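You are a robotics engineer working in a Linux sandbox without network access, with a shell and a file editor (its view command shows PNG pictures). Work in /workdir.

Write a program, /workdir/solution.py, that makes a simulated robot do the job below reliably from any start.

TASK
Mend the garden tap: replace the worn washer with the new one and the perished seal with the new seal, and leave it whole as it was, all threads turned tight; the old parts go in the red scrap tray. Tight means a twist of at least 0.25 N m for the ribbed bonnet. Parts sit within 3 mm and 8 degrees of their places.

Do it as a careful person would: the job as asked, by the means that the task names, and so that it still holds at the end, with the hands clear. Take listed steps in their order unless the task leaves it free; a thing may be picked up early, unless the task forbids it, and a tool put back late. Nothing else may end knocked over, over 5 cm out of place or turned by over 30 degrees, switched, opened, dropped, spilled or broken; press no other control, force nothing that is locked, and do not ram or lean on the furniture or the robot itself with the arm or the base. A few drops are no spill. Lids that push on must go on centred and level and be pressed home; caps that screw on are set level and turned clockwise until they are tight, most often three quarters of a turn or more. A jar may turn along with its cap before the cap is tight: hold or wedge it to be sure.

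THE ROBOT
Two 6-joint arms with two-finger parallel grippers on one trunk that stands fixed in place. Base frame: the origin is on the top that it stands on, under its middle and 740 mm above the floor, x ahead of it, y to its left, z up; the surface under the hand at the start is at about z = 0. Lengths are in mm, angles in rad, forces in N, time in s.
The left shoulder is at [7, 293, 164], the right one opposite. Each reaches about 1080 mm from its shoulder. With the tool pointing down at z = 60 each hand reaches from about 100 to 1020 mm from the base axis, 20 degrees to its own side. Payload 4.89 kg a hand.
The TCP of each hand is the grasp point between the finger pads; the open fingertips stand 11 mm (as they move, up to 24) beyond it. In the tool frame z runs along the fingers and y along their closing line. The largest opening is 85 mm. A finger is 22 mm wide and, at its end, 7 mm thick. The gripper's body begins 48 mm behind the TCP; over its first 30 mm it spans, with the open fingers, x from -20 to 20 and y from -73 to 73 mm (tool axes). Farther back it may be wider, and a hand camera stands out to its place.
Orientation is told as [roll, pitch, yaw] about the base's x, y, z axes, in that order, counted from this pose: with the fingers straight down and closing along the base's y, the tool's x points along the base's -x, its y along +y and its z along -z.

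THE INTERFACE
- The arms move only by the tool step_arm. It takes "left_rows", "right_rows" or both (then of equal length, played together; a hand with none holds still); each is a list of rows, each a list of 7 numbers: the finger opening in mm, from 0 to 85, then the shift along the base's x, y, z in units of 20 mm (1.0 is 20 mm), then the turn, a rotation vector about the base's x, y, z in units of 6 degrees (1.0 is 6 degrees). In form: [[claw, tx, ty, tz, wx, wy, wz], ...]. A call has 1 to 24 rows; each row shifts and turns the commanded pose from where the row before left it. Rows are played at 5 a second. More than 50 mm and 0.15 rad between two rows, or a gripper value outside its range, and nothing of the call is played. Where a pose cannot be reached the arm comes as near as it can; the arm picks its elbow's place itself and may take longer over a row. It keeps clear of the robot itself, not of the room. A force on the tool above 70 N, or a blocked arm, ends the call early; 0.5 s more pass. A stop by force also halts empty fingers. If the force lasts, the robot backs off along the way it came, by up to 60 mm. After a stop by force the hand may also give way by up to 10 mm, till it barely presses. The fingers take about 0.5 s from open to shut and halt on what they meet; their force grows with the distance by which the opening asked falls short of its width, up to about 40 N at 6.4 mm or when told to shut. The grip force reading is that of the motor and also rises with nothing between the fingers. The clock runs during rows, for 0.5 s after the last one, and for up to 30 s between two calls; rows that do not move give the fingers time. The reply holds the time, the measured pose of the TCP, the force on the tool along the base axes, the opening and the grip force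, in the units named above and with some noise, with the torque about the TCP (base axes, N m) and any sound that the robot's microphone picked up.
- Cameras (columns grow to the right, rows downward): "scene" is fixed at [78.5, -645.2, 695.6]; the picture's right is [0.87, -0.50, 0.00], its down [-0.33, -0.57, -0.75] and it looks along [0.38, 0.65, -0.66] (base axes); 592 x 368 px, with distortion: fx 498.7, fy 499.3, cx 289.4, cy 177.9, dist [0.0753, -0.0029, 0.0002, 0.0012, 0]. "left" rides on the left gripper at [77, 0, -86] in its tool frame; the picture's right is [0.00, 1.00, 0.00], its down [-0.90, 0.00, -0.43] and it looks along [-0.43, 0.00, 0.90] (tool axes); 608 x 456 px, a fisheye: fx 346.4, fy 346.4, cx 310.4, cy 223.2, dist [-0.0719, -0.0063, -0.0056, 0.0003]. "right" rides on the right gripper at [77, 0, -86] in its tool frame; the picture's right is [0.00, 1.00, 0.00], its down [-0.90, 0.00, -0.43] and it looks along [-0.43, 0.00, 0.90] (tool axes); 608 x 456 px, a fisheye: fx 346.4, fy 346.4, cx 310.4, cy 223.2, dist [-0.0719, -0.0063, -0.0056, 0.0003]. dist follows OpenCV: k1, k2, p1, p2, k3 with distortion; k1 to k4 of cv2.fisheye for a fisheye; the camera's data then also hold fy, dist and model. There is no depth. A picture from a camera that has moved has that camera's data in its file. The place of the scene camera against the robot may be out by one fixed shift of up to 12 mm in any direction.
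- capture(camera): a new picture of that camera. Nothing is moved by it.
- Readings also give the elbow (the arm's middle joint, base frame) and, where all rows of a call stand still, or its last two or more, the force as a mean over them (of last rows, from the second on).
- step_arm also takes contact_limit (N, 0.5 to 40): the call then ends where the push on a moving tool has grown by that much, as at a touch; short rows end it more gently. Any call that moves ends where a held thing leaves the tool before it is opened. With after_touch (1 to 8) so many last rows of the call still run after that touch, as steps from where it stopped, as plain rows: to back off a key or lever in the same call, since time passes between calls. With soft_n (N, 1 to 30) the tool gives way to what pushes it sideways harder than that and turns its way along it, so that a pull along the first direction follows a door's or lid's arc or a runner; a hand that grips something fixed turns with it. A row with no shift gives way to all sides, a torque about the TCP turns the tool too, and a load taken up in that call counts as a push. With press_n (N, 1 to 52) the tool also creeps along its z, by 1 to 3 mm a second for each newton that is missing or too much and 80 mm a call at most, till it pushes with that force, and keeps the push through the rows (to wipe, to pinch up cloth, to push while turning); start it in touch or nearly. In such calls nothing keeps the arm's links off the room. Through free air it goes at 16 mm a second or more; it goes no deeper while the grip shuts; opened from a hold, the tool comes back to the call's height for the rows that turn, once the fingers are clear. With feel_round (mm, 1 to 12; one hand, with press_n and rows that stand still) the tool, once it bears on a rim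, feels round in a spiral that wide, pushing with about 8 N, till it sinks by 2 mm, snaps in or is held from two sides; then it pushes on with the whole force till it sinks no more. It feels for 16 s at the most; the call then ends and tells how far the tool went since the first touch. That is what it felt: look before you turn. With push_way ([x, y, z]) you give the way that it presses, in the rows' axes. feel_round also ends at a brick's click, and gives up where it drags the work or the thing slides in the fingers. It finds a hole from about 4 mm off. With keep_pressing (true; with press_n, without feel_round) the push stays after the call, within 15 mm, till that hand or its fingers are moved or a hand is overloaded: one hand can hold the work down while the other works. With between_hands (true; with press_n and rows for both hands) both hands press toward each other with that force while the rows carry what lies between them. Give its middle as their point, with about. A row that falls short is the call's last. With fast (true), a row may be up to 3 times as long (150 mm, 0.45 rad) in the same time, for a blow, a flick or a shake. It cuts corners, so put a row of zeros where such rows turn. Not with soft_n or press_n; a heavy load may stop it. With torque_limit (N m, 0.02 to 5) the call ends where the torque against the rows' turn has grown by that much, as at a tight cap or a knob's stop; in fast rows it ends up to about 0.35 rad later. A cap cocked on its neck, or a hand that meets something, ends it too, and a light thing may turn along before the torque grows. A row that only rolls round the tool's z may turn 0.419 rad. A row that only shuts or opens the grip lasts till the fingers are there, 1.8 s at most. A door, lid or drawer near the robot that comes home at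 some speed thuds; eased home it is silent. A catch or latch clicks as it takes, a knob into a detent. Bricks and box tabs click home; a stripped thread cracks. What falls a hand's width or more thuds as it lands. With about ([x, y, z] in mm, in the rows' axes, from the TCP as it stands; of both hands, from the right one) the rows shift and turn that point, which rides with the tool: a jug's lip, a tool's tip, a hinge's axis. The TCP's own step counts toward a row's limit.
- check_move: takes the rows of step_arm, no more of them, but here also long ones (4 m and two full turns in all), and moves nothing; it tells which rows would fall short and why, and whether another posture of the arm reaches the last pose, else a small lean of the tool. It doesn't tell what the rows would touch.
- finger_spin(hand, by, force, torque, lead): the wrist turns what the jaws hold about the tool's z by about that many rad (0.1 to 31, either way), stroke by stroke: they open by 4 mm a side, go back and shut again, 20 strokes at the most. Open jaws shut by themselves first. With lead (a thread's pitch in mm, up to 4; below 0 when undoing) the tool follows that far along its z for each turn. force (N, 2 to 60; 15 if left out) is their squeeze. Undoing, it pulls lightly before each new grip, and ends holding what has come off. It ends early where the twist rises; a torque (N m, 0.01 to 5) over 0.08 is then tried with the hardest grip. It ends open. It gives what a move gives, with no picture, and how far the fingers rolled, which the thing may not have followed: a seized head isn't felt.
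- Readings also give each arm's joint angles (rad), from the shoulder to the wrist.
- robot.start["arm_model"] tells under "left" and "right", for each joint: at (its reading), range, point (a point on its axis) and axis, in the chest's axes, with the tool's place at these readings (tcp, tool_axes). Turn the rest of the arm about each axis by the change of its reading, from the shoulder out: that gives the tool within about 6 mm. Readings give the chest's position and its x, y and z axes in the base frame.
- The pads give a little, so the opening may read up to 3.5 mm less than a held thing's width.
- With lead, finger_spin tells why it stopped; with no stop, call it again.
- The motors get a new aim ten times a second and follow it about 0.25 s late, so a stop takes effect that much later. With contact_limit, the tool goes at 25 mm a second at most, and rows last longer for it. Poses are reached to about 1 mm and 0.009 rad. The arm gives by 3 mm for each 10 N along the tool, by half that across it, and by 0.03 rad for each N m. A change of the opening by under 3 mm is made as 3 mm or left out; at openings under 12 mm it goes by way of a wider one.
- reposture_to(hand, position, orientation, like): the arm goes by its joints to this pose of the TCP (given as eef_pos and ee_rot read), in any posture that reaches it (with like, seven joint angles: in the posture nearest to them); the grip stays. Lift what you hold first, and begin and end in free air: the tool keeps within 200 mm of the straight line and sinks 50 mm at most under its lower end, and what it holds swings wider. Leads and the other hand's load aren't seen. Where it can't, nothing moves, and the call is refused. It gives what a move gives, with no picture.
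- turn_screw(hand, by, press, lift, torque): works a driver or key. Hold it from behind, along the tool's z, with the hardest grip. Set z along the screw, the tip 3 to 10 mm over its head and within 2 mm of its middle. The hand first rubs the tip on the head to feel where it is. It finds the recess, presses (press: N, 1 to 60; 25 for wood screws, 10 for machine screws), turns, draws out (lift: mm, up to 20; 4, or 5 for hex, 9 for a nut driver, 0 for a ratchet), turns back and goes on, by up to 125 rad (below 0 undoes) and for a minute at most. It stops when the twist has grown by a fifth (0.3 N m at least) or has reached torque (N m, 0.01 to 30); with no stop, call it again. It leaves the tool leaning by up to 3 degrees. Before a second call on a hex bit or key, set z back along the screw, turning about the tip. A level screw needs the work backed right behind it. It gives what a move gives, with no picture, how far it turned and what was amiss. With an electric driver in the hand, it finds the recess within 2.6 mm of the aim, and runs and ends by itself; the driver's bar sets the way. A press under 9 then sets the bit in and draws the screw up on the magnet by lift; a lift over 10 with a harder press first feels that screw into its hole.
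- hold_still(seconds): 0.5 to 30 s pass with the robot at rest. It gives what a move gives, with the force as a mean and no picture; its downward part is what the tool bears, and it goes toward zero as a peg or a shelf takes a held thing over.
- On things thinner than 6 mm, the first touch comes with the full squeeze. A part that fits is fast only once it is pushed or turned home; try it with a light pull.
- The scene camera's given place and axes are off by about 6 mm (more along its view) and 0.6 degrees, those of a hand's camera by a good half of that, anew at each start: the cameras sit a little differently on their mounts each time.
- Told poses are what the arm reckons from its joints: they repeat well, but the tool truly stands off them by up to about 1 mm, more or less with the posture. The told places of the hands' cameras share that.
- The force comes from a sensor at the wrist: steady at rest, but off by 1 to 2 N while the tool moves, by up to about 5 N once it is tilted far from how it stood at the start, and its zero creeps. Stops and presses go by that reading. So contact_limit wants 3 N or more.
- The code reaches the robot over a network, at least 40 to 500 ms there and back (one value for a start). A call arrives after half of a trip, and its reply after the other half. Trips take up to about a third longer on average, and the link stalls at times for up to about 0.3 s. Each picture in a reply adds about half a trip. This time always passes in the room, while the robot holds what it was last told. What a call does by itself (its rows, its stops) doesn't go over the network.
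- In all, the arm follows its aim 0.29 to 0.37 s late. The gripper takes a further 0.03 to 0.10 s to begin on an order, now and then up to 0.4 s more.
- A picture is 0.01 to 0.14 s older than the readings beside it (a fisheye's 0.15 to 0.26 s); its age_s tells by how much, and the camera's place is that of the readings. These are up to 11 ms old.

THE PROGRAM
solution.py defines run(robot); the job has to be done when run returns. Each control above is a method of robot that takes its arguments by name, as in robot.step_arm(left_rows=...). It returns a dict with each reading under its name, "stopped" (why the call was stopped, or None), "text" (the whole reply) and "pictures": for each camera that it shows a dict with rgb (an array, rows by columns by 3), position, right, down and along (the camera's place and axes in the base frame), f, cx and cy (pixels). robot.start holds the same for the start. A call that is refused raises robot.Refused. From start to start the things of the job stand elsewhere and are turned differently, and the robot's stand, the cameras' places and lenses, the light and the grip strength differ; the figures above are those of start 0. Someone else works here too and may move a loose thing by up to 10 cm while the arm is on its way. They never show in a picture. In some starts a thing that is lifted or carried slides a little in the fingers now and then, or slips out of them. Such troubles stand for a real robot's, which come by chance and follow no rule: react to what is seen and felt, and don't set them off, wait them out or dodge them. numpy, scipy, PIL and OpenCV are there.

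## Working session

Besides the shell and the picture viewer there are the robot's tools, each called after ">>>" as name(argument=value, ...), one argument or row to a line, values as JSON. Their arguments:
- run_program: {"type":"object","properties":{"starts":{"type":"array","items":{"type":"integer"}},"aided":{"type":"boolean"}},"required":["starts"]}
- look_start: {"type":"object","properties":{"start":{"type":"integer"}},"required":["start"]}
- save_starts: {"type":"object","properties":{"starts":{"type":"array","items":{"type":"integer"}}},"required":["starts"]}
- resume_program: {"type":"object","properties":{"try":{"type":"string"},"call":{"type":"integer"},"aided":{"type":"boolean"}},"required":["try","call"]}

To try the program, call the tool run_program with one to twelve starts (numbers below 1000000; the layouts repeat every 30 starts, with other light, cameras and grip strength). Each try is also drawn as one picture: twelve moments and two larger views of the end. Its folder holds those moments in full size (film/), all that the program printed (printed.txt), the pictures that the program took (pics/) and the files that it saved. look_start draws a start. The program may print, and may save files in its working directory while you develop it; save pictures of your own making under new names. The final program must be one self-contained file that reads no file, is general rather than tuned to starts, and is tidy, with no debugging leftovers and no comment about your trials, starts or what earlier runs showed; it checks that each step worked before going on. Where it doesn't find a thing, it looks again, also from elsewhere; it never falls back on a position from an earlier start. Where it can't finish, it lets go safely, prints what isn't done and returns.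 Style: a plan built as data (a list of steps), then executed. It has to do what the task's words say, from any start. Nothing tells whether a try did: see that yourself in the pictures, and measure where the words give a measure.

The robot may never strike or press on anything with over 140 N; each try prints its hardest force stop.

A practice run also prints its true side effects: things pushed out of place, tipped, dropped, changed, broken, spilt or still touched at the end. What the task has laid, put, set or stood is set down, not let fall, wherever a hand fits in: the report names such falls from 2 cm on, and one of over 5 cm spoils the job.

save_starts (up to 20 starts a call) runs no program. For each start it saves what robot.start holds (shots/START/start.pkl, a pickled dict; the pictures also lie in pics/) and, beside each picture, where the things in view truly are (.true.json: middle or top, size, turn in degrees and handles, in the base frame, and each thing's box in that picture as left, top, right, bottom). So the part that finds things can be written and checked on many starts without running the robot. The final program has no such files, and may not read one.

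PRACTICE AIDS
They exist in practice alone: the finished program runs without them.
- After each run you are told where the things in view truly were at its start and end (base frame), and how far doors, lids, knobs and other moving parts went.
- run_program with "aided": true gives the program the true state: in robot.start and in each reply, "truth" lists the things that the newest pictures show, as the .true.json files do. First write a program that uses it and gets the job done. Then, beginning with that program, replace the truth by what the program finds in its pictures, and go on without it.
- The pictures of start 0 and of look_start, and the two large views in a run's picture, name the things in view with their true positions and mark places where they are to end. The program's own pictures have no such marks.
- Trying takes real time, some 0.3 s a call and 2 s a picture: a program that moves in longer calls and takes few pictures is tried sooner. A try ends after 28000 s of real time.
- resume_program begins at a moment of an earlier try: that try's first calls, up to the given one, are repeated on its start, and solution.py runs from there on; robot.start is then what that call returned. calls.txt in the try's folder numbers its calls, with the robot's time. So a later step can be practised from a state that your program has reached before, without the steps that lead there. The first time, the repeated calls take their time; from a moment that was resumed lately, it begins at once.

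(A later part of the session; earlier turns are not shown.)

```bash
cd /workdir; sed -n 1,330p src/d_bench.py
```

```text
# -------------------------------------------------------------------------------------- bench

CELL = 4.0
GRID = np.stack(np.meshgrid(np.arange(0, 680, CELL), np.arange(-560, 480, CELL), [0.0], indexing="ij"), axis=-1)[:, :, 0]
VANTAGES = [((330, -190), 0.0), ((190, -170), 0.0), ((200, 130), 0.0), ((330, 110), 0.0)]
MORE_VANTAGES = [((300, -60), 3.0), ((320, -330), 0.0), ((260, -160), -1.6), ((280, 60), 1.6), ((450, -40), 0.0)]
OVERHEAD, LEAFLET_TOP = 330.0, 275.0
LEAN_CAMERA_UP, LEAN_CAMERA_DOWN = 1.0, 0.7


def sample(chart, points):
    cells = (np.asarray(points)[..., :2] - GRID[0, 0, :2]) / CELL
    return ndimage.map_coordinates(chart, np.moveaxis(np.atleast_2d(cells), -1, 0), order=1, mode="nearest")


def hand_balls(goal, opening):
    """Spheres (x, y, z, radius) that hold the hand and its camera in a pose."""
    half = opening / 2
    finger = [(0, half + 4, 10 - fingertip(opening), 10), (0, half + 7, 5, 13), (0, half + 18, 30, 15), (0, half / 2 + 36, 60, 19)]
    body = [(0, 0, 75, 35), (0, 0, 125, 45), (-45, 0, 105, 25), (-77, 0, 98, 28)]
    balls = np.array(finger + [(x, -y, z, radius) for x, y, z, radius in finger] + body, float)
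    return np.column_stack([goal[:3] + turn_of(goal).apply(balls[:, :3]), balls[:, 3]])


def arm_balls(goal, base):
    """Spheres that hold the wrist's links and the forearm when the hand is in a pose."""
    axis = leaning(goal[4:]).apply(UP)
    wrist = goal[:3] + 224 * axis
    hinge = unit(bearing(wrist - base) + np.arccos(min(133 / apart(wrist, base), 1.0)))
    link = np.cross(hinge, axis)
    joint = wrist - 100 * link / np.linalg.norm(link)
    end = joint - 133 * hinge
    span = at(base, 164.0) - end
    bend = np.arccos(np.clip((span @ span + 392 ** 2 - 425 ** 2) / (2 * 392 * np.linalg.norm(span)), -1, 1))
    forearm = Rotation.from_rotvec(hinge * bend).apply(span / np.linalg.norm(span))
    centres = [wrist - 50 * axis, wrist, joint, (joint + end) / 2, end, end + 80 * forearm, end + 160 * forearm]
    return np.column_stack([centres, [50, 62, 62, 55, 62, 48, 48]])


class Bench:
    """What is known of the bench, and how the hand gets about and looks at things."""

    def __init__(self, robot):
        self.robot = robot
        self.hand = Hand(robot, "right")
        self.base = at(robot.start["arm_model"]["right"]["point"][0], 0.0)
        self.parts = tap_parts()
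        self.mount = np.zeros(6)
        self.tap = self.heading = self.home = self.across = self.tray = self.tray_way = self.bobbin = None
        self.free = self.room = None
        self.held = self.held_foot = self.held_axis = None
        self.balked = []

    # -- what stands where

    def on_tap(self, part):
        """Whether the part is in the tap, or was dropped over it and has not been seen since."""
        return part.place == "tap" or part.place == "lost" and part.foot[2] > 60

    def lose(self, part, point):
        """Notes that a part went astray near a point; if that is by the tap, it may have fallen into it."""
        part.place, part.axis = "lost", UP
        part.foot = at(self.tap, part.loose) if apart(point, self.tap) < 48 else at(point, 0.0)

    def tap_top(self):
        return max(NECK_RIM + 6, *[part.foot[2] + part.shape.height for part in self.parts.values() if self.on_tap(part)], 0.0)

    def cruise(self):
        """The height at which fingers and load pass over the tap."""
        return self.tap_top() + 22.0 + max(26.0, self.held.grip + 4 if self.held else 0.0)

    def floor_at(self, point):
        """The height of what a thing rests on at this point."""
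        def within(middle, way, reach):
            return np.all(np.abs(np.array([unit(way), unit(way + np.pi / 2)]) @ (point - middle)) < reach)

        if apart(point, self.bobbin) < 12:
            return BOBBIN_TOP
        if within(self.tray, self.tray_way, (63, 43)):
            return TRAY_FLOOR
        board = self.tap + np.mean(BOARD_ENDS) * unit(self.heading)
        return BOARD_TOP if within(board, self.heading, (np.ptp(BOARD_ENDS) / 2, BOARD_HALF_WIDTH)) else 0.0

    def on_bobbin(self, part):
        """Whether a part is on the bobbin, or rests so high that the bobbin must have been moved there."""
        floor = self.floor_at(part.foot)
        return floor == BOBBIN_TOP or part.foot[2] - part.shape.rise(tilt_of(part.axis)) > floor + 12

    def woods(self):
        if self.bobbin is None:
            return []
        return [block(self.tap, self.heading, BOARD_ENDS, BOARD_HALF_WIDTH, (0, BOARD_TOP)),
                at(self.bobbin, BOBBIN_PLATE / 2) + 45 * ROUND]

    def clutter(self, but):
        """Pieces that hold the tap and all parts but one."""
        pieces = [*BODY.pieces(self.tap, UP, None), block(self.tap, self.heading, (-68, 0), 9, (34, 80)),
                  block(self.tap, self.heading, (0, 110), 13, (56, 84))]
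        for part in self.parts.values():
            if part is not but and part.place not in ("lost", "hand"):
                pieces += list(part.shape.pieces(part.foot, part.axis, at(part.foot, OVERHEAD)))
        return pieces

    def obstacles(self, but):
        """Spheres that hold the tap, the edges of board and tray, the bobbin block and all parts but one."""
        balls = [(*at(self.tap, z), 22) for z in np.arange(20, self.tap_top() - 15, 12)]
        balls += [(*at(self.tap + d * unit(self.heading), z), 18) for d in range(-55, 111, 15) for z in (30, 68)]
        along, across = unit(self.tray_way), unit(self.tray_way + np.pi / 2)
        rim = [(a, b) for a in np.linspace(-64, 64, 14) for b in (-44, 44)] + [(a, b) for a in (-64, 64) for b in range(-40, 41, 10)]
        balls += [(*at(self.tray + a * along + b * across, TRAY_RIM - 5), 5) for a, b in rim]
        if but.foot[2] < 60 and self.floor_at(but.foot) != BOARD_TOP:
            sides = [side * (BOARD_HALF_WIDTH - 5) * unit(self.heading + np.pi / 2) for side in (1, -1)]
            balls += [(*at(self.tap + d * unit(self.heading) + side, 5), 5) for d in np.arange(*BOARD_ENDS, 10) + 4 for side in sides]
        if apart(but.foot, self.bobbin) > 20:
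            balls.append((*at(self.bobbin, -12), 40))
        for part in self.parts.values():
            if apart(part.foot, but.foot) > 8 and part.place in ("bench", "tray") and isinstance(part.shape, Lathe):
                balls += [(*(part.foot + part.axis * up), part.shape.radius) for up in np.arange(5, part.shape.height, 15)]
        return np.array(balls, float)

    def chart(self, views):
        """Maps how far each point of the bench is from anything (free) and from anything tall (room)."""
        def votes(colour):
            return np.sum([view.shows(colour, GRID) for view in views], axis=0)

        lit = np.sum([view.read(~view.mask("dark"), GRID) for view in views], axis=0)
        leaflet = ndimage.binary_opening(votes("bare") <= lit / 2, np.ones((11, 11))) & (GRID[..., 0] > self.tap[0] + 70)
        bare = (votes("bare") > 0) & ~leaflet
        self.free = CELL * ndimage.distance_transform_edt(bare)
        along = (GRID - self.tap) @ unit(self.heading)
        board = (np.abs(along - 32) < 115) & (np.abs((GRID - self.tap) @ unit(self.heading + np.pi / 2)) < 55)
        tray = grow(ndimage.binary_opening(votes("red") > lit / 2, np.ones((7, 7))), 5)
        islands, _ = ndimage.label(ndimage.binary_opening(~bare & ~board & ~tray, iterations=2, border_value=1))
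        coast = np.unique([*islands[0], *islands[-1], *islands[:, 0], *islands[:, -1]])
        tall = np.isin(islands, coast[coast > 0])
        self.room = CELL * (ndimage.distance_transform_edt(~tall) - ndimage.distance_transform_edt(tall))

    # -- reach and clearance

    def mid_yaw(self, point):
        """The yaw in the middle of the wrist's range over this point."""
        return bearing(point - self.base) - np.arcsin(min(127.0 / apart(point, self.base), 0.9))

    def yaws(self, point, first=0.0, every=np.pi / 12):
        """The yaws that the wrist has over a point, out of those that are so far apart."""
        yaws = first + every * np.arange(-40, 41)
        return yaws[np.abs(yaws - self.mid_yaw(point)) < 2.85]

    def lean_at(self, point):
        """Close to the arm's base the wrist has to lean outwards."""
        return tipped(unit(bearing(point - self.base)), np.clip((248.0 - apart(point, self.base)) / 242.0, 0.0, 0.6))

    def gaps(self, balls, part):
        """How far each sphere is from the tall things and from everything but one part."""
        obstacles = self.obstacles(part)
        low = (np.linalg.norm(balls[..., None, :3] - obstacles[:, :3], axis=-1) - obstacles[:, 3]).min(axis=-1)
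        tall = np.maximum(sample(self.room, balls) + 0.25 * balls[..., 2], balls[..., 2] - LEAFLET_TOP)
        return np.minimum(low, tall) - balls[..., 3]

    def crowding(self, goals, part):
        """For each pose of the hand at work on a part, how close the hand and the arm come to other things."""
        hand = self.gaps(np.array([hand_balls(goal, self.hand.opening) for goal in goals]), part)
        balls = np.array([arm_balls(goal, self.base) for goal in goals])
        arm = np.minimum(np.where(balls[..., 0] > 280, self.gaps(balls, part), np.inf), balls[..., 2] - balls[..., 3])
        tight = np.maximum(16.0 - hand, 0.0) ** 2 + 20 * np.maximum(2.0 - hand, 0.0) ** 2
        return tight.sum(axis=1) + 40 * np.sum(np.maximum(15.0 - arm, 0.0) ** 2, axis=1)

    def balks(self, goal):
        """How often a grip has failed with the fingers placed much as in this pose."""
        return sum(apart(goal, other) < 25 and np.diag((turn_of(goal).inv() * turn_of(other)).as_matrix())[1:] ** 2 @ [1, 1] > 1.8
                   for other in self.balked)

    def choose(self, options, part):
        """Of options, each a penalty and one pose or more, the first pose of the best that is in reach."""
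        crowding = iter(self.crowding([goal for _, *goals in options for goal in goals], part))
        costs = [penalty + 2500 * self.balks(goals[0]) + sum(next(crowding) for _ in goals) for penalty, *goals in options]
        for _, *goals in (options[index] for index in np.argsort(costs)[:40]):
            if all(self.hand.reaches(*self.route(goal), shifted(goal, -6 * UP)) for goal in goals):
                return goals[0]
        if part is not self.held:
            part.place, self.balked = "lost", [goals[0], goals[0]]
        raise Trouble(f"no pose for the {part.name} is in reach")

    def route(self, goal):
        """Waypoints: up, across and down, and over the top of anything tall on the way."""
        start = self.hand.aim
        if apart(goal, start) < 15 and np.abs(goal[3:] - start[3:]).max() < 0.3:
            return [goal]
        height = self.cruise()
        if self.room is not None:
            room = sample(self.room, np.linspace(start, goal, 30))
            height = OVERHEAD if room.min() < min(30.0, room[0] - 5, room[-1] - 5) else height
        return [at_height(end, height) for end in (start, goal) if end[2] < height - 1] + [goal]

    # -- moving

    def go(self, goal, rest=1):
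        poses = [self.hand.aim]
        for corner in self.route(goal):
            only_rolls = np.abs(np.delete(corner - poses[-1], 3) * [1, 1, 1, 100, 100]).max() < 0.8
            poses += line(poses[-1], corner, swing=0.39 if only_rolls else 0.14)
        arrived = self.hand.play(poses[1:] + [goal] * rest, free=True)
        self.check_hold()
        if not arrived and (self.hand.stopped or np.linalg.norm(self.hand.point - goal[:3]) > 3):
            raise Trouble("the arm did not get there")

    def align(self, goal):
        """Goes to a pose and takes out what is left of the arm's own error."""
        self.go(goal)
        for _ in range(2):
            if apart(self.hand.point, goal) > 0.45:
                self.hand.aim[:2] = self.hand.point[:2]
                self.hand.move(goal, rest=1)

    def descend(self, goal, limit=3.0, slow=12.0):
        """Comes down to a pose, slowly at the end; tells whether it met something on the way."""
        way = goal[:3] - self.hand.aim[:3]
        near = shifted(goal, -way * min(1.0, slow / max(np.linalg.norm(way), 1e-6)))
        self.hand.play(line(self.hand.aim, near, step=5.0) + line(near, goal, step=1.5), contact_limit=limit)
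        self.check_hold()
        return bool(self.hand.stopped)

    def rise(self):
        if self.hand.aim[2] < self.cruise():
            self.go(at_height(self.hand.aim, self.cruise()), rest=0)

    def check_hold(self):
        """Notices when the held part has slipped; if the jaws have caught it anew, it is set down."""
        part, hand = self.held, self.hand
        least = part.width - part.shape.give - 1 if part else 0.0
        if part and (hand.width < least or "left the tool" in hand.text):
            foot = self.in_hand()[0]
            hand.grip(0.0)
            if hand.width < least:
                self.held = None
                self.lose(part, foot)
                if hand.width > 2.5:
                    self.descend(at_height(hand.aim, 20.0))
                hand.grip(part.opening)
                raise Trouble(f"the {part.name} slipped out of the fingers")

    def in_hand(self):
        """Where the held part's foot is, and its axis."""
        foot, axis = self.hand.turn.apply([self.held_foot, self.held_axis])
        return self.hand.point + foot, axis

    # -- looking

    def look(self):
        return View(self.hand.picture(), self.mount, self.hand.fingers(), self.woods())

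    def views_from(self, vantages):
        """Goes to one high place after another and yields what is seen there."""
        for point, yaw in vantages:
            self.rise()
            self.hand.opening = self.hand.opening if self.held else 85.0
            goal = pose(at(point, OVERHEAD), yaw)
            if self.hand.reaches(*self.route(goal)):
                self.go(goal)
                yield self.look()

    def views_round(self, spot, part):
        """Close views of a spot from up to three sides."""
        self.rise()
        self.hand.opening = self.hand.opening if self.held else 70.0
        lean, views = self.lean_at(spot), []
        height = self.cruise() if self.held or apart(spot, self.tap) < 150 else 135.0
        goals = np.array([pose(at(spot, 0.0) + height * lean / lean[2], yaw, lean) for yaw in self.yaws(spot, every=np.pi / 3)])
        crowding = self.crowding(goals, part)
        goals = goals[crowding < crowding.min() + 150]
        for goal in goals[::len(goals) // 5 + 1][:3][::1 if self.hand.aim[3] < np.median(goals[:, 3]) else -1]:
            if self.hand.reaches(*self.route(goal)):
                self.go(goal)
                views.append(self.look())
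        return views

    def on_bench(self, view, spot):
        """Whether something that shows at a spot is on the bench, and not on the leaflet or the robot."""
        if spot[0] < self.tap[0]:
            return sample(self.room, spot)[0] > 0 or np.mean(view.shows("bare", spot + 45 * ROUND)) > 0.6
        sight = np.linspace(spot, view.origin, 30)
        return sample(self.room, sight[(sight[:, 2] < LEAFLET_TOP) & (sight[:, 0] >= self.tap[0])]).min() > 0

    def strays(self, view, part):
        """The spots where a view shows something unaccounted for, of the part's colour and about its size."""
        size, spots = np.hypot(2 * part.shape.radius, 0.7 * part.shape.height), []
        for outline in view.blobs(part.shape.colour, self.clutter(part)):
            middle, radius = cv2.minEnclosingCircle(np.float32(view.on_level(outline, 12.0)[:, :2]))
            touching = isinstance(part.shape, Lathe) and 1.7 * size < 2 * radius < 3.2 * size
            middle = view.on_level(thickest(outline), 12.0) if touching else middle
            fits = touching or 0.5 * size < 2 * radius < 1.7 * size
            if fits and apart(middle, view.origin) < 450 and self.on_bench(view, at(middle, 0.0)):
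                spots.append(at(middle, 0.0))
        return spots

    def recognise(self, views, part, spot):
        """The fit of a part that rests near a spot, or None."""
        shape, hidden = part.shape, self.clutter(part)
        near = [min(self.strays(view, part), key=lambda stray: apart(stray, spot), default=None) for view in views]
        near = [stray for stray in near if stray is not None and apart(stray, spot) < 45]
        if not views or not near and isinstance(shape, Lathe):
            return None
        spot = np.median(near or [spot], axis=0)
        fit = max((Fit(views, shape, foot, axis, LEVEL, (UP,), hidden, blurs=(4.0,))
                   for foot, axis in shape.guesses(views, spot, self.floor_at(spot))), key=lambda fit: fit.overlap)
        if isinstance(shape, Ring) or fit.overlap < 0.7:
            fit = Fit(views, shape, fit.foot, fit.axis, (*LEVEL, UP), (*LEVEL, UP), hidden, blurs=(5.0, 3.0, 1.5))
        else:
            fit = Fit(views, shape, fit.foot, fit.axis, LEVEL, (UP,), hidden, blurs=(2.0, 1.2))
        plain = fit.merit > 0.72 and fit.overlap > 0.55
        partial = fit.alone > 0.92 and fit.seen > 0.5 and fit.overlap > 0.3
        return fit if (plain or partial) and -4 < fit.middle[2] < 45 else None

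    def study(self, part, spot):
        """Looks at a spot from several sides; if the part is there, notes how it lies and gives the views."""
        views, shape = self.views_round(spot, part), part.shape
        fit = self.recognise(views, part, spot)
        if fit is None:
            return []
        part.foot, part.axis = fit.foot, fit.axis
        if shape is WHEEL and abs(fit.axis[2]) > 0.9:
            top = fit.middle + shape.height / 2 * UP
            part.axis = -UP if np.mean([view.shows_bore(top) for view in views]) > 0.4 else UP
            part.foot = fit.middle - shape.height / 2 * part.axis
        part.place = "tray" if self.floor_at(fit.middle) == TRAY_FLOOR else "bench"
        return views

    def search(self, part):
```

```bash
cd /workdir; sed -n 331,610p src/d_bench.py
```

```text
        """Finds a part that may have been dropped or moved: where it last was, then from further off."""
        part.place, tried = "lost", [part.foot]
        views = self.study(part, part.foot)
        near = part.foot + max(0.0, 290 - apart(part.foot, self.base)) * unit(bearing(part.foot - self.base))
        for view in () if views else self.views_from([(near, 0.0)] + VANTAGES + MORE_VANTAGES):
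            for spot in sorted(self.strays(view, part), key=lambda spot: apart(spot, tried[0]))[:3]:
                if all(apart(spot, other) > 25 for other in tried):
                    tried.append(spot)
                    views = self.study(part, spot)
                    if views:
                        return views
        if not views:
            self.lose(part, self.tap)
            raise Trouble(f"the {part.name} is not to be seen")
        return views

    def sight(self, part):
        """Whether the part shows upright about where it should; notes exactly where."""
        fit = Fit([self.look()], part.shape, part.foot, blurs=(5.0, 2.5, 1.2))
        if fit.score > 0.8 and fit.alone > 0.7 and fit.seen > 0.5 and apart(fit.foot, part.foot) < 12:
            part.foot = fit.foot
        else:
            part.place = "lost"
        return part.place != "lost"


# ----------------------------------------------------------------------------------- handling

class Handling(Bench):
    """Picking parts up, however they lie, and setting them down."""

    def grasp(self, part):
        """Shuts the jaws on a part; tells whether it is in them."""
        hand = self.hand
        hand.grip(0.0)
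        if abs(hand.width - part.width) > part.shape.give:
            hand.grip(part.opening)
            self.balked.append(hand.aim)
            return False
        self.balked.clear()
        self.held, part.place = part, "hand"
        self.held_foot, self.held_axis = hand.turn.inv().apply([part.foot - hand.point, part.axis])
        if isinstance(part.shape, Lathe):
            self.held_foot[1] = self.held_axis[1] = 0.0
            self.held_axis /= np.linalg.norm(self.held_axis)
        part.twist -= hand.pose[3]
        return True

    def carrying(self, foot, yaw, axis=UP):
        """The hand's pose that puts the held part there."""
        level = Rotation.from_rotvec(UP * yaw)
        turn = Rotation.align_vectors([axis], [level.apply(self.held_axis)])[0] * level
        return pose_from(foot - turn.apply(self.held_foot), turn, yaw)

    def release(self, place, opening=None):
        """Lets go of the held part and lifts the fingers clear of it."""
        part, (foot, axis) = self.held, self.in_hand()
        tilt = min(part.shape.rests, key=lambda rest: abs(rest - tilt_of(axis)))
        part.foot = at(self.tap, part.seat) if place == "tap" else at(foot, self.floor_at(foot) + part.shape.rise(tilt))
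        part.axis, part.place, part.twist = tipped(unit(bearing(axis)), tilt), place, part.twist + self.hand.pose[3]
        self.held = None
        if place == "lost":
            self.lose(part, foot)
        self.hand.grip(opening or part.opening)
        self.hand.lift(max(part.foot[2] + part.shape.height + 32 - self.hand.aim[2], 20.0), step=10.0)

    def grasp_in_tap(self, part, yaw):
        goal = pose(part.foot + part.grip * UP, yaw)
        self.rise()
        self.hand.opening = part.opening
        self.align(at_height(goal, self.tap_top() + 32))
        return not self.descend(goal, limit=5.0, slow=2.0) and self.grasp(part)

    def draw_out(self):
        """Pulls the held part slowly up, clear of the tap."""
        part = self.held
        self.hand.lift(self.tap_top() + 6 - self.in_hand()[0][2], step=4.0)
        self.check_hold()
        if self.hand.force[2] < -8:
            self.release("tap")
            raise Trouble(f"the {part.name} does not come off")

    def pick_up(self, part, just_seen=False):
        """Grips a part that stands upright; tells whether it is in hand."""
        def astride(yaw):
            return pose(part.foot + (part.grip - 20) * UP + 20 * lean, yaw, lean)

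        lean, self.hand.opening = self.lean_at(part.foot), part.opening
        goal = self.choose([(5 * abs(wrap(yaw - part.twist - self.heading, np.pi)) + 2 * abs(yaw)
                             + 4000 * (lean @ unit(yaw + np.pi / 2)) ** 2, astride(yaw)) for yaw in self.yaws(part.foot)], part)
        self.go(at_height(goal, part.foot[2] + max(part.shape.height + 62, 105)))
        if not self.sight(part) and not just_seen:
            return False
        goal = astride(goal[3])
        self.align(at_height(goal, part.foot[2] + part.shape.height + 36))
        part.place = "lost"
        if self.descend(goal, limit=4.0, slow=4.0):
            self.balked.append(goal)
            return False
        return self.grasp(part)

    def aslant(self, part, foot, axis, way, lean, yaw):
        """The pose for gripping a toppled part by its waist, with the hand leaning towards a direction."""
        waist, hand_axis = foot + part.waist * axis, tipped(unit(way), lean)
        lowest = foot[2] - part.shape.rise(tilt_of(axis)) + 11 * np.sin(lean) + 1.0
        tip = at(waist - 10 * np.sin(lean) * unit(way), max(lowest, waist[2] - 5))
        return pose(tip + fingertip(part.width) * hand_axis, yaw, hand_axis)

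    def turn_up(self, part):
        """Grips a toppled part aslant, so that leaning the hand back stands it up; or carries it to where that can be done."""
        leans = [(0, LEAN_CAMERA_UP, 0.0), (20, LEAN_CAMERA_DOWN, np.pi), (1500, 0.0, 0.0), (1500, 0.0, np.pi)]
        leans += [(1800, lean, flip) for lean in (-0.35, 0.35) for flip in (0.0, np.pi)]
        ways = [bearing(part.axis)] if tilt_of(part.axis) < 2.7 else np.arange(12) * FLAT
        self.rise()
        self.hand.opening = part.opening
        goal = self.choose([(penalty, self.aslant(part, part.foot, part.axis, way, lean, yaw)) for way in ways
                            for penalty, lean, flip in leans for yaw in self.yaws(part.foot, way + flip, 2 * np.pi)], part)
        self.align(at_height(goal, self.cruise()))
        if self.descend(goal):
            self.hand.lift(1.5)
        if self.grasp(part):
            self.hand.lift(20.0, step=5.0)
            self.check_hold()
            self.put_aside()
        part.place = "lost"

    def winkle_out(self, part):
        """Takes a part in a tight corner any way that the fingers fit round it, and lays it on a bare spot."""
        hand, middle, options = self.hand, part.foot + part.axis * part.shape.height / 2, []
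        opening, supple = 2 * part.shape.radius + 14, isinstance(part.shape, Ring)
        sides = 2 if 0 < part.shape.height < opening - 8 else 1
        thinnest = 0.0 if supple else 2 * part.shape.outline[:, 0].min() - 1.5
        floor = max(self.floor_at(middle), middle[2] - 7 if middle[2] > 60 else 0.0)
        self.rise()
        hand.opening = opening
        for yaw in self.yaws(middle, bearing(part.axis)):
            oblique = (tilt_of(part.axis) > 0.3) * abs(np.sin(sides * (yaw - bearing(part.axis))))
            for lean in np.linspace(-LEAN_CAMERA_DOWN, LEAN_CAMERA_DOWN, 5):
                axis, tip = tipped(unit(yaw), lean), at(middle, floor + 1 + 11 * abs(np.sin(lean)))
                penalty = 700 * np.linalg.norm(axis - self.lean_at(middle)) + 3000 / sides * oblique + 3 * abs(yaw)
                options.append((penalty, pose(tip + fingertip(30.0) * axis, yaw, axis)))
        goal = self.choose(options, part)
        back, part.place = 40 * leaning(goal[4:]).apply(UP), "lost"
        self.balked.append(goal)
        self.align(at_height(shifted(goal, back), self.cruise()))
        if self.descend(shifted(goal, back)) or self.descend(goal):
            hand.lift(1.5)
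        hand.grip(31.0 if supple else 0.0)
        low = hand.aim
        if hand.width < thinnest or hand.touches(shifted(low, back), step=5.0, limit=10.0) or hand.width < thinnest:
            hand.touches(low, step=5.0)
            return hand.grip(opening)
        self.held = load = replace(part, width=hand.width, opening=opening)
        self.held_foot, self.held_axis = -fingertip(hand.width) * UP, UP
        self.put_aside()
        return self.lose(part, load.foot)

    def locate(self, part):
        """Finds a part; if it cannot be gripped as it lies, first moves a part that is in the way, or else itself."""
        views = self.search(part)
        propped = isinstance(part.shape, Ring) and tilt_of(part.axis) > 0.55
        stuck = sum(apart(goal, part.foot) < 70 for goal in self.balked) > 1 and (part.toppled or not self.on_bobbin(part))
        if part.place == "tray" or not (propped or stuck):
            return views
        beside = [other for other in self.parts.values() if other is not part and apart(other.foot, part.foot) < 55
                  and other.place == "bench" and isinstance(other.shape, Lathe) and not other.toppled]
        if beside and self.pick_up(beside[0]):
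            self.put_aside()
        else:
            self.winkle_out(part)
        return self.search(part)

    def fetch(self, part):
        """Takes a part in hand, upright, from wherever it is."""
        for _ in range(8):
            if self.on_tap(part) and self.grasp_in_tap(part, self.across):
                return self.draw_out()
            views = self.locate(part) if part.place in ("tap", "lost") or part.toppled else []
            if part.toppled:
                self.turn_up(part)
            elif self.pick_up(part, just_seen=bool(views)):
                return None
        raise Trouble(f"the {part.name} could not be picked up")

    def take_by_wall(self, seal, flats=0.0):
        """Feels for what a seal lies on, with one finger inside it, and shuts on its wall where that stands highest."""
        lean, self.hand.opening = self.lean_at(seal.foot), seal.opening
        options = [(3 * abs(yaw) + 3000 * seal.axis @ unit(way) + 1000 * (lean @ unit(way)) ** 2,
                    pose(seal.foot + 14 * unit(way) + fingertip(seal.opening) * lean, yaw, lean))
                   for way in flats + FLAT * (np.arange(12) + 0.5) for yaw in self.yaws(seal.foot, way + np.pi / 2, np.pi)]
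        goal = self.choose(options, seal)
        self.align(at_height(goal, self.cruise()) if self.crowding([goal], seal)[0] > 300 else shifted(goal, 20 * UP))
        seal.place = "lost"
        if self.descend(shifted(goal, -12 * UP), slow=20.0):
            self.hand.lift(0.5)
        if self.grasp(seal):
            self.held_foot[1] = np.sign(self.held_foot[1]) * (seal.shape.middle - seal.shape.cord)
            self.hand.lift(25.0, step=5.0)
            self.check_hold()
        return self.held is seal

    def free_spots(self, count):
        """Bare places near the tap with room for the hand all round, the best first."""
        def lack(have, want):
            return 10 * np.maximum(want - have, 0.0)

        def away(point):
            return np.linalg.norm(GRID - at(point, 0.0), axis=2)

        cost = away(self.tap) + lack(self.free, 52) + lack(self.room, 80) + lack(away(self.base), 290) + lack(GRID[..., 0], 120)
        taken = [part.foot for part in self.parts.values() if part.place == "bench"]
        for point, distance in [(foot, 85) for foot in taken] + [(self.bobbin, 110), (self.tray, 125), (self.tap, 105)]:
            cost += lack(away(point), distance)
        for _ in range(count):
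            spot = GRID[np.unravel_index(np.argmin(cost), cost.shape)].copy()
            cost += lack(away(spot), 80)
            yield spot

    def over(self, spot):
        """Carries the held part over a spot; gives the pose that sets it down there."""
        goal = self.choose([(5 * abs(yaw), self.carrying(spot, yaw, self.lean_at(spot))) for yaw in self.yaws(spot)], self.held)
        self.go(at_height(goal, self.cruise()))
        return goal

    def set_down(self, goal, place):
        self.go(shifted(goal, 22 * UP), rest=0)
        if not self.descend(shifted(goal, -9 * UP)):
            raise Trouble(f"the {self.held.name} met nothing to stand on")
        if isinstance(self.held.shape, Ring):
            self.hand.lift(1.5)
        self.release(place)

    def ways_down(self, spot):
        """Options for setting the held part down: upright, or lying so that it can be gripped aslant next."""
        part, flip = self.held, np.pi * (self.held_axis[0] < 0)
        back, next_lean = (LEAN_CAMERA_UP, LEAN_CAMERA_DOWN) if flip else (LEAN_CAMERA_DOWN, LEAN_CAMERA_UP)
        least = tilt_of(self.held_axis) - back
        for tilt in [max(rest, least) for rest in part.shape.rests if least - 0.2 < rest < 2.0]:
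            for yaw in self.yaws(spot, every=FLAT):
                foot, axis = at(spot, part.shape.rise(tilt)), tipped(unit(yaw + flip), tilt)
                down = self.carrying(foot, yaw, axis)
                again = [self.aslant(part, foot, axis, yaw + flip, next_lean, yaw)] if tilt > 0.3 else []
                inwards = sum(leaning(goal[4:]).apply(UP) @ -unit(bearing(spot - self.base)) for goal in [down] + again)
                yield 3000 * tilt + 5 * abs(yaw) + 150 * inwards + apart(spot, self.tap), down, *again

    def put_aside(self):
        """Sets the held part down on a bare spot of the bench."""
        part, spots = self.held, list(self.free_spots(8))
        for _ in range(4):
            options = [(penalty + 15 * rank, *goals) for rank, spot in enumerate(spots) for penalty, *goals in self.ways_down(spot)]
            goal = self.choose(options, part)
            self.go(at_height(goal, self.cruise()))
            view, (foot, axis) = self.look(), self.in_hand()
            spot = spots.pop(np.argmin([apart(spot, foot) for spot in spots]))
            things = np.any([view.mask(colour) for colour in ("warm", "red", "blue", "green")], axis=0)
            things &= ~grow(view.covered(part.shape.pieces(foot, axis, view.origin)), 12)
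            if np.mean([view.read(things, spot + radius * ROUND) for radius in range(4, 40, 6)]) < 0.03:
                return self.set_down(goal, "bench")
        raise Trouble("no bare spot was found")

    def put_in_tray(self, offset):
        """Carries the held part over the tray, looks where that is now, sets the part down and sees that it stays."""
        part = self.held
        for _ in range(3):
            goal = self.over(self.tray + offset * unit(self.tray_way))
            views = chain([self.look()], self.views_from([(self.tray, 0.0)] + VANTAGES + MORE_VANTAGES))
            found = next(filter(None, map(tray_in, views)), None)
            if found is None:
                break
            moved = apart(found[0], self.tray)
            self.tray, self.tray_way = found[0], self.tray_way + wrap(found[1] - self.tray_way, np.pi)
            if moved < 5:
                self.set_down(goal, "tray")
                self.go(pose(at(part.foot, 120.0), self.hand.aim[3]))
                if not self.sight(part):
                    self.search(part)
                return
        raise Trouble("the scrap tray is not to be seen")
```

```bash
cd /workdir; cat src/e_repair.py
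```

```text
# ------------------------------------------------------------------------------------- repair

class Repair(Handling):
    """The steps of the job. Each looks at how things stand first, so it can be run again."""

    def stow_left_arm(self):
        left = Hand(self.robot, "left")
        left.move(at_height(left.aim, max(left.aim[2], 480.0)))
        left.move(pose((500, 300, 600), 0.0))
        left.move(pose((530, 290, 780), 0.0, tipped(-AHEAD, 1.4)))
        if left.point[2] < 600:
            raise Trouble("the left arm is still in the way")

    def survey(self):
        """Finds the tap, learns how the camera sits by looking at it from all sides, and finds the rest."""
        wheel, washer, seal = (self.parts[name] for name in ("handwheel", "new washer", "new seal"))
        views, foot = [], None
        for view in self.views_from(VANTAGES + MORE_VANTAGES):
            views.append(view)
            if len(views) >= len(VANTAGES):
                foot = agreed([fit for seen in views for fit in candidates(seen, WHEEL, wheel.seat)], 16)
                if foot is not None:
                    break
        if foot is None:
            raise Trouble("the tap is not to be seen")
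        for height, yaw in [(300, 0.0), (205, 0.0), (205, -1.57), (205, 1.57), (205, 3.14), (300, 3.14)]:
            self.go(pose(at(foot, height), yaw))
            views.append(self.look())
        for blurs in [(7.0, 3.0, 1.2), (1.2,)]:
            fits = [Fit([view], WHEEL, foot, blurs=blurs) for view in views]
            fits = [fit for fit in fits if fit.merit > 0.85 and fit.seen > 0.85]
            if len(fits) < 5:
                raise Trouble("the handwheel does not show clearly")
            self.mount, self.tap = calibrate(fits, self.mount)
            foot = at(self.tap, wheel.seat)
            for view in views:
                view.remount(self.mount)
        for part in filter(self.on_tap, self.parts.values()):
            part.foot = at(self.tap, part.seat)
        self.heading = board_heading(views, at(self.tap, BOARD_TOP), BOARD_ENDS, BOARD_HALF_WIDTH)
        self.home = wrap(self.heading - np.pi / 2, np.pi)
        self.across = self.home - np.pi / 2
        self.chart(views)
        more = self.views_from(MORE_VANTAGES)
        while views[-1] is not None:
            trays = list(filter(None, map(tray_in, views)))
            feet = [agreed([fit for view in views for fit in candidates(view, shape, z) if sample(self.room, fit.foot)[0] > 0], 6)
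                    for shape, z in [(washer.shape, 0.0), (seal.shape, BOBBIN_SEAT)]]
            if trays and all(foot is not None for foot in feet):
                (self.tray, self.tray_way), (washer.foot, seal.foot), self.bobbin = trays[-1], feet, feet[1]
                return
            views.append(next(more, None))
        raise Trouble("the tray, the new washer or the new seal is not to be seen")

    # -- stripping the tap

    def take_off(self, name):
        """Pulls a part straight up off the tap and stands it on the bench."""
        part = self.parts[name]
        if self.on_tap(part):
            self.fetch(part)
            self.put_aside()
        elif part.place == "lost":
            self.search(part)

    def stroke(self):
        """The two ends of the longest turn that the wrist can make on the bonnet."""
        bonnet = self.parts["bonnet"]
        middle, point = self.mid_yaw(self.tap), at(self.tap, bonnet.seat + bonnet.grip)
        for low, high in [(-2.65, 2.55), (0.0, 2.55), (-2.65, -1.3), (1.0, 2.55)]:
            ends = [pose(point, middle + angle) for angle in np.linspace(low, high, 12)]
            if self.hand.reaches(*self.route(ends[0]), *ends[1:]):
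                return middle + low, middle + high
        raise Trouble("the wrist has no room to turn the bonnet")

    def unscrew_bonnet(self):
        """Turns the bonnet stroke by stroke, with a light pull, until it comes up freely."""
        bonnet, hand = self.parts["bonnet"], self.hand
        if bonnet.place != "tap":
            return self.take_off("bonnet")
        low, high = self.stroke()
        if not self.grasp_in_tap(bonnet, low):
            raise Trouble("the bonnet could not be gripped")
        start = hand.aim[2]
        for turned in np.arange(high - low, 50.0, high - low):
            idle = hand.force[2]
            hand.lift(1.5)
            hand.roll(high - low, LEAD * (high - low), rest=2)
            if turned > 15 and hand.force[2] > idle - 3.5:
                hand.lift(4.0, rest=2)
                if hand.force[2] > idle - 6.0:
                    break
            hand.grip(bonnet.opening - 6, rows=1)
            hand.move(pose(at(self.tap, start + LEAD * min(turned, 30.0)), hand.aim[3]))
            hand.roll(low - hand.aim[3])
            hand.grip(0.0, rows=1)
        self.draw_out()
        return self.put_aside()

    def scrap_worn_washer(self):
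        washer = self.parts["worn washer"]
        if washer.place == "lost" and not self.on_tap(washer):
            self.search(washer)
        if washer.place != "tray":
            self.fetch(washer)
            self.put_in_tray(30.0)
        if washer.place != "tray":
            raise Trouble("the worn washer is not in the tray")

    # -- seals: they can only be held by their wall, so one side must first stand proud of the post they are on

    def on_neck(self, seal):
        """Looks from two sides whether the seal is round the neck, and notes how; one caught beside it is taken down."""
        views = []
        self.rise()
        self.hand.opening = 46.0
        for yaw in sorted([self.home, self.across], key=lambda yaw: abs(yaw - self.hand.aim[3])):
            self.go(pose(at(self.tap, 165.0), yaw))
            views.append(self.look())
        guesses = [(seal.foot, seal.axis), (at(self.tap, SEAL_SEAT), UP), (at(self.tap, NECK_RIM + 2), UP)]
        guesses += [(at(self.tap, 97.0), tipped(unit(angle), 0.4)) for angle in np.arange(4) * np.pi / 2]
        fits = []
        for foot, axis in guesses:
            fits.append(Fit(views, seal.shape, foot, axis, (*LEVEL, UP), LEVEL, NECK.pieces(self.tap, UP, None), (5.0, 2.5, 1.5)))
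            if fits[-1].merit > 0.95:
                break
        fit = max(fits, key=lambda fit: fit.merit)
        seal.foot, seal.axis, seal.place = fit.foot, fit.axis, "tap"
        if fit.merit > 0.85 and 9 <= apart(fit.foot, self.tap) < 40 and 70 < fit.foot[2] < 115:
            self.winkle_out(seal)
        elif fit.merit < 0.7 or apart(fit.foot, self.tap) >= 9:
            self.lose(seal, self.tap)
        return seal.place == "tap"

    def yaw_along(self, axis):
        """The yaw nearest to `across` whose fingers close at right angles to the way an axis leans."""
        yaw = self.across + wrap(bearing(axis) - self.across, np.pi) * (tilt_of(axis) > 0.1)
        return yaw + np.pi * (yaw < self.mid_yaw(self.tap) - 2.7)

    def level_seal(self, seal):
        """Takes a slanting seal from outside, levels it round the neck and lets it down on its seat."""
        def holding(centre, slant, clearance=16.0):
            axis = leaning(lean_of(seal.axis) * (slant - upright)).apply(UP)
            return pose(centre + clearance * axis, self.yaw_along(seal.axis), axis)

        hand = self.hand
        for upright in (0.0, 0.5, 1.0):
            if hand.reaches(holding(seal.foot, 1.0, 55.0), holding(seal.foot - 3 * UP, 1.0)):
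                break
        self.go(holding(seal.foot, 1.0, 55.0))
        self.align(holding(seal.foot, 1.0))
        hand.grip(33.0, rows=3)
        poses = [holding(at(self.tap + (seal.foot - self.tap) * slant ** 2, seal.foot[2] + 3 - 2 * slant), slant)
                 for slant in np.linspace(1, 0, 7)]
        hand.play(poses + poses[-1:])
        hand.touches(at_height(hand.aim, 109.5), limit=5.0)
        hand.grip(44.0)
        hand.lift(40.0, step=15.0)

    def press_seal(self, yaw):
        """Presses a seal on to its seat with the fingertips; gives the TCP's height there."""
        self.hand.opening = 31.0
        self.align(pose(at(self.tap, 130.0), yaw))
        self.descend(at_height(self.hand.aim, 110.0), limit=8.0, slow=20.0)
        return self.hand.point[2]

    def raise_old_seal(self):
        """Lifts the seal from outside with the fingertips and leaves it aslant on the neck's rim."""
        seal, hand, over = self.parts["old seal"], self.hand, pose(at(self.tap, 0.0), self.across)
        level = np.clip(self.press_seal(self.across) - 114.9, -1.0, 1.0)
        hand.opening = 46.0
        hand.move(at_height(over, 120.0), rest=1)
        self.align(at_height(over, 109.8 + level))
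        hand.grip(33.0, rows=3)
        centre, low, hang = at(self.tap, 100.5 + level), unit(self.heading), 19.8
        hand.move(at_height(hand.aim, centre[2] + hang), step=3.0)
        drift = at(hand.aim[:3] - self.tap, 0.0)
        slants = [(share, tipped(low, 0.44 * share)) for share in np.linspace(0, 1, 7)[1:]]
        hand.play([pose(centre + drift + OFF_NECK * share ** 2 * low + hang * axis, self.across, axis) for share, axis in slants])
        hand.lift(-1.5, rest=1)
        hand.grip(44.0)
        hand.lift(30.0)
        seal.foot, seal.axis, seal.place = at(self.tap + 2.5 * low, seal.loose), tipped(low, 0.5), "lost"

    def pinch_old_seal(self):
        """Leans the hand, feels for the rim with a corner of a fingertip and nips the seal's raised side over it."""
        seal, hand, low, side = self.parts["old seal"], self.hand, unit(self.heading), unit(self.home)
        axis, edge = tipped(side, 0.44), tipped(side, 0.44 + np.pi / 2)
        goal = pose(at(self.tap - NIP * low + 2.2 * side, NECK_RIM) - 11 * edge + fingertip(44.0) * axis, self.home, axis)
        self.align(shifted(goal, 14 * UP))
        if not self.descend(shifted(goal, -5 * UP), slow=10.0):
            return
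        hand.move(shifted(hand.aim, (fingertip(5.0) - fingertip(44.0)) * axis + 0.4 * UP), rest=1)
        if self.grasp(seal):
            self.held_foot, self.held_axis = hand.turn.inv().apply([at(self.tap + 3 * low, NECK_RIM) - hand.point, UP])
            hand.move(shifted(hand.aim, 6 * UP + low), step=3.0)
            hand.move(shifted(hand.aim, 20 * UP + low), step=7.0)
            self.check_hold()

    def scrap_old_seal(self):
        seal = self.parts["old seal"]
        for _ in range(8):
            if seal.place == "lost" and not (self.on_tap(seal) and self.on_neck(seal)):
                self.locate(seal)
            if seal.place == "tray":
                return
            if seal.place == "bench":
                self.take_by_wall(seal)
            else:
                if seal.foot[2] > SEAL_SEAT + 4.5:
                    self.level_seal(seal)
                self.raise_old_seal()
                self.pinch_old_seal()
            if self.held:
                self.put_in_tray(-24.0)
        raise Trouble("the old seal is not in the tray")

    def find_new_seal(self):
        """Notes how the new seal lies; gives the direction of the bobbin's plate if it is still on that, or None."""
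        seal = self.parts["new seal"]
        views = self.locate(seal)
        if not self.on_bobbin(seal):
            return None
        self.bobbin = at(seal.foot, BOBBIN_SEAT)
        return board_heading(views, at(seal.foot, BOBBIN_PLATE), (-30, 30), 30)

    def raise_new_seal(self):
        """Leaves the new seal aslant on its bobbin; the worn washer stands in it meanwhile, so it cannot fly off."""
        seal, washer, hand = self.parts["new seal"], self.parts["worn washer"], self.hand
        if washer.place != "bench" or apart(washer.foot, self.bobbin) > 6:
            self.fetch(washer)
        flats = self.find_new_seal()
        if flats is None:
            return self.recover()
        if self.held:
            self.set_down(self.over(at(self.bobbin, BOBBIN_TOP)), "bench")
        lean, hand.opening = self.lean_at(self.bobbin), 46.0
        goal = self.choose([(5 * abs(yaw) + 4000 * (lean @ unit(yaw + np.pi / 2)) ** 2, pose(self.bobbin + 17 * lean, yaw, lean))
                            for yaw in self.yaws(self.bobbin, flats, FLAT)], seal)
        hand.opening = seal.opening
        highs = [unit(goal[3] + turn + skew) for turn in (0, np.pi) for skew in (-FLAT / 2, FLAT / 2)]
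        wall = self.choose([(3 * abs(yaw) - 5000 * lean @ high, pose(self.bobbin + 11 * high + 25 * lean, yaw, lean))
                            for high in highs for yaw in self.yaws(self.bobbin, bearing(high) + np.pi / 2, np.pi)], seal)
        high, hand.opening = unit(bearing(wall[:3] - 25 * lean - self.bobbin)), 46.0
        self.align(shifted(goal, 45 * UP))
        if self.descend(goal, limit=4.0, slow=2.0):
            raise Trouble("the fingers do not get down beside the new seal")
        hand.grip(33.0, rows=3)
        hand.lift(4.5, step=2.0)
        hand.move(shifted(hand.aim, -4 * high), step=2.0, rest=1)
        hand.grip(44.0)
        return hand.lift(45.0, step=15.0)

    def take_new_seal(self):
        seal = self.parts["new seal"]
        for _ in range(6):
            flats = self.find_new_seal()
            if flats is not None and tilt_of(seal.axis) < 0.07:
                self.raise_new_seal()
                self.scrap_worn_washer()
            elif self.take_by_wall(seal, flats or 0.0):
                return
        raise Trouble("the new seal could not be picked up")

    def hooking(self, yaw, height):
        """The pose that holds a seal over the neck, its far side low, and the direction of that side."""
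        far = unit(yaw + np.pi / 2) * np.sign(self.held_foot[1])
        return self.carrying(at(self.tap + 2.5 * far, height), yaw, tipped(far, 0.35)), far

    def gauge_held_seal(self):
        """Notes how the seal sits in the fingers, turning until nothing red lies behind it."""
        best, hand = 0.75, self.hand
        for yaw in (self.home, self.across, self.home + np.pi / 2):
            self.go(self.hooking(yaw, 130.0)[0])
            fit = Fit([self.look()], self.held.shape, *self.in_hand(), hand.turn.as_matrix().T[:2], LEVEL, blurs=(6.0, 3.0, 1.5))
            if fit.merit > best:
                best, (self.held_foot, self.held_axis) = fit.merit, hand.turn.inv().apply([fit.foot - hand.point, fit.axis])
            if best > 0.9:
                break

    def hang_new_seal(self):
        """Hooks the seal's far side over the neck and lets go of it, so that it slants away from the arm's base."""
        seal, hand = self.parts["new seal"], self.hand
        if self.on_tap(seal) and self.on_neck(seal):
            return
        self.take_new_seal()
        self.gauge_held_seal()
        inwards = self.hooking(self.home, 112.0)[1] @ (self.tap - self.base) < 0
        goal, far = self.hooking(self.home + np.pi * inwards, 112.0)
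        self.align(goal)
        self.descend(shifted(goal, -16 * UP), slow=16.0)
        hand.move(shifted(hand.aim, -far), rest=1)
        self.release("tap", opening=13.0)
        seal.foot, seal.axis = at(self.tap + far, seal.loose), tipped(far, 0.45)
        if not self.on_neck(seal):
            raise Trouble("the new seal is not on the neck")

    def seat_new_seal(self):
        """Lays the seal flat; the new washer's stem keeps it from flying off meanwhile."""
        seal = self.parts["new seal"]
        for _ in range(8):
            if not self.on_neck(seal):
                self.take_off("new washer")
                self.hang_new_seal()
                self.drop_in("new washer")
            elif seal.foot[2] > SEAL_SEAT + 4.5:
                self.level_seal(seal)
            elif seal.foot[2] > SEAL_SEAT + 1.6 or tilt_of(seal.axis) > 0.08:
                self.press_seal(self.home + wrap(bearing(seal.axis) + np.pi / 2 - self.home, np.pi))
            else:
                return self.drop_in("new washer")
        raise Trouble("the new seal does not lie flat on its seat")

    # -- closing the tap

    def offer(self, yaw, rest, slack):
        """Lowers the held part into the tap until it rests with its foot at about this height."""
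        entry = max(self.tap_top() + 6, rest + 20)
        for shift in [np.zeros(3)] + [1.3 * unit(angle) for angle in yaw + np.array([0, 2, 1, 3]) * np.pi / 2]:
            self.align(self.carrying(at(self.tap + shift, entry), yaw))
            met = self.descend(self.carrying(at(self.tap + shift, rest - 7), yaw), limit=4.0)
            height = self.in_hand()[0][2]
            if met and height < rest + slack:
                return
            entry = height + 5
        trouble = Trouble(f"the {self.held.name} does not go into its place")
        if height < self.tap_top() - 8:
            self.release("lost")
        raise trouble

    def as_it_was(self):
        """The yaw that turns the held part as it sat in the tap."""
        middle = self.mid_yaw(self.tap)
        return np.clip(middle + wrap(-self.held.twist - middle), middle - 2.9, middle + 2.9)

    def drop_in(self, name):
        part = self.parts[name]
        if part.place != "tap":
            self.fetch(part)
            self.offer(self.home if name == "new washer" else self.as_it_was(), part.seat, 2.5)
            self.release("tap")

    def screw_on_bonnet(self):
        """Runs the bonnet down its thread stroke by stroke, then tightens it in small steps."""
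        bonnet, hand = self.parts["bonnet"], self.hand
        low, high = self.stroke()
        seated = bonnet.seat + bonnet.grip
        if bonnet.place != "tap":
            self.fetch(bonnet)
            self.offer(high, bonnet.loose, 3.0)
            hand.lift(-1.0)
        elif not self.grasp_in_tap(bonnet, high):
            raise Trouble("the bonnet could not be gripped")
        for _ in range(int(45 / (high - low)) + 1):
            swing = 0.39 if hand.aim[2] > seated + 1.8 else 0.22
            if not hand.roll(low - hand.aim[3], LEAD * (low - hand.aim[3]), swing, rest=1, torque_limit=0.12):
                break
            hand.grip(bonnet.opening - 6, rows=1)
            hand.roll(high - low)
            hand.grip(0.0, rows=1)
        height = hand.point[2]
        hand.grip(bonnet.opening - 6, rows=1)
        hand.move(pose(at(self.tap, seated), hand.aim[3]))
        hand.roll(max(low + 1.5 - hand.aim[3], 0.01))
        hand.grip(0.0)
        twists = []
        while len(twists) < 25 and sum(twist > TIGHT for twist in twists) < 2:
            hand.roll(-0.05)
            twists.append(hand.torque[2])
        self.release("tap")
        if max(twists) < TIGHT or height > seated + 2.5:
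            raise Trouble("the bonnet is not down and tight")

    def push_home(self, force, lowest):
        """Pushes down in small steps, up to a force or a height; tells whether something snapped in."""
        hand = self.hand
        while "snap" not in hand.text and hand.force[2] < force and hand.aim[2] > lowest:
            hand.lift(-2.5, rest=1)
        snapped = "snap" in hand.text
        hand.move(at_height(hand.aim, hand.point[2]))
        return snapped

    def press_on_handwheel(self):
        """Pushes the handwheel on as it is held, and harder with the fingertips if that is not enough."""
        wheel = self.parts["handwheel"]
        if wheel.place != "tap":
            self.fetch(wheel)
            self.offer(self.as_it_was(), wheel.loose, 13.0)
            snapped = self.push_home(28.0, wheel.seat + wheel.grip - 14)
            self.release("tap")
            if snapped:
                return
        self.hand.opening = 10.0
        top = pose(at(self.tap, wheel.seat + WHEEL.height + fingertip(10.0)), self.across)
        self.align(shifted(top, 18 * UP))
        self.descend(shifted(top, -4 * UP), limit=5.0)
        if not self.push_home(52.0, top[2] - 24):
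            raise Trouble("the handwheel did not snap on")

    def stand_clear(self):
        self.rise()
        self.hand.opening = 85.0
        self.go(pose(at(self.tap, 260.0), self.home))

    def recover(self):
        """After a step went wrong: lifts the hand clear and stands anything held on the bench."""
        self.rise()
        if self.held:
            self.put_aside()

    def let_go(self):
        """The last resort: lowers anything still held until it touches, and opens the jaws there."""
        if self.held:
            self.descend(shifted(self.hand.aim, -(self.in_hand()[0][2] + 9) * UP))
            self.release("lost")
        self.rise()


# --------------------------------------------------------------------------------------- plan

OFF_NECK, NIP = 4.2, 11.8
TIGHT = 0.42
TRIES = 6
PLAN = [
    ("move the left arm out of the way", Repair.stow_left_arm),
    ("find the tap, the tray and the new parts", Repair.survey),
    ("pull off the handwheel", Repair.take_off, "handwheel"),
    ("unscrew the bonnet", Repair.unscrew_bonnet),
    ("lift out the spindle", Repair.take_off, "spindle"),
    ("take out the worn washer and ease the new seal up on its bobbin", Repair.raise_new_seal),
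    ("put the worn washer in the scrap tray", Repair.scrap_worn_washer),
    ("put the perished seal in the scrap tray", Repair.scrap_old_seal),
    ("hang the new seal on the neck", Repair.hang_new_seal),
    ("put in the new washer", Repair.drop_in, "new washer"),
    ("lay the new seal on its seat", Repair.seat_new_seal),
    ("put the spindle back", Repair.drop_in, "spindle"),
    ("screw the bonnet on tight", Repair.screw_on_bonnet),
    ("press the handwheel on", Repair.press_on_handwheel),
    ("take the hand clear", Repair.stand_clear),
]


def attempt(action, *arguments):
    """Runs an action; gives what went wrong, or None."""
    try:
        action(*arguments)
    except Exception as trouble:
        return str(trouble) or type(trouble).__name__
    return None


def run(robot):
    repair = Repair(robot)
    for index, (title, action, *arguments) in enumerate(PLAN):
        for _ in range(TRIES):
            trouble = attempt(action, repair, *arguments)
            if trouble is None:
                break
            print(f"{title}: {trouble}")
            if attempt(repair.recover):
                attempt(repair.let_go)
        else:
            print("Not done:", "; ".join(step[0] for step in PLAN[index:]))
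            return
    print("The tap is mended.")
```

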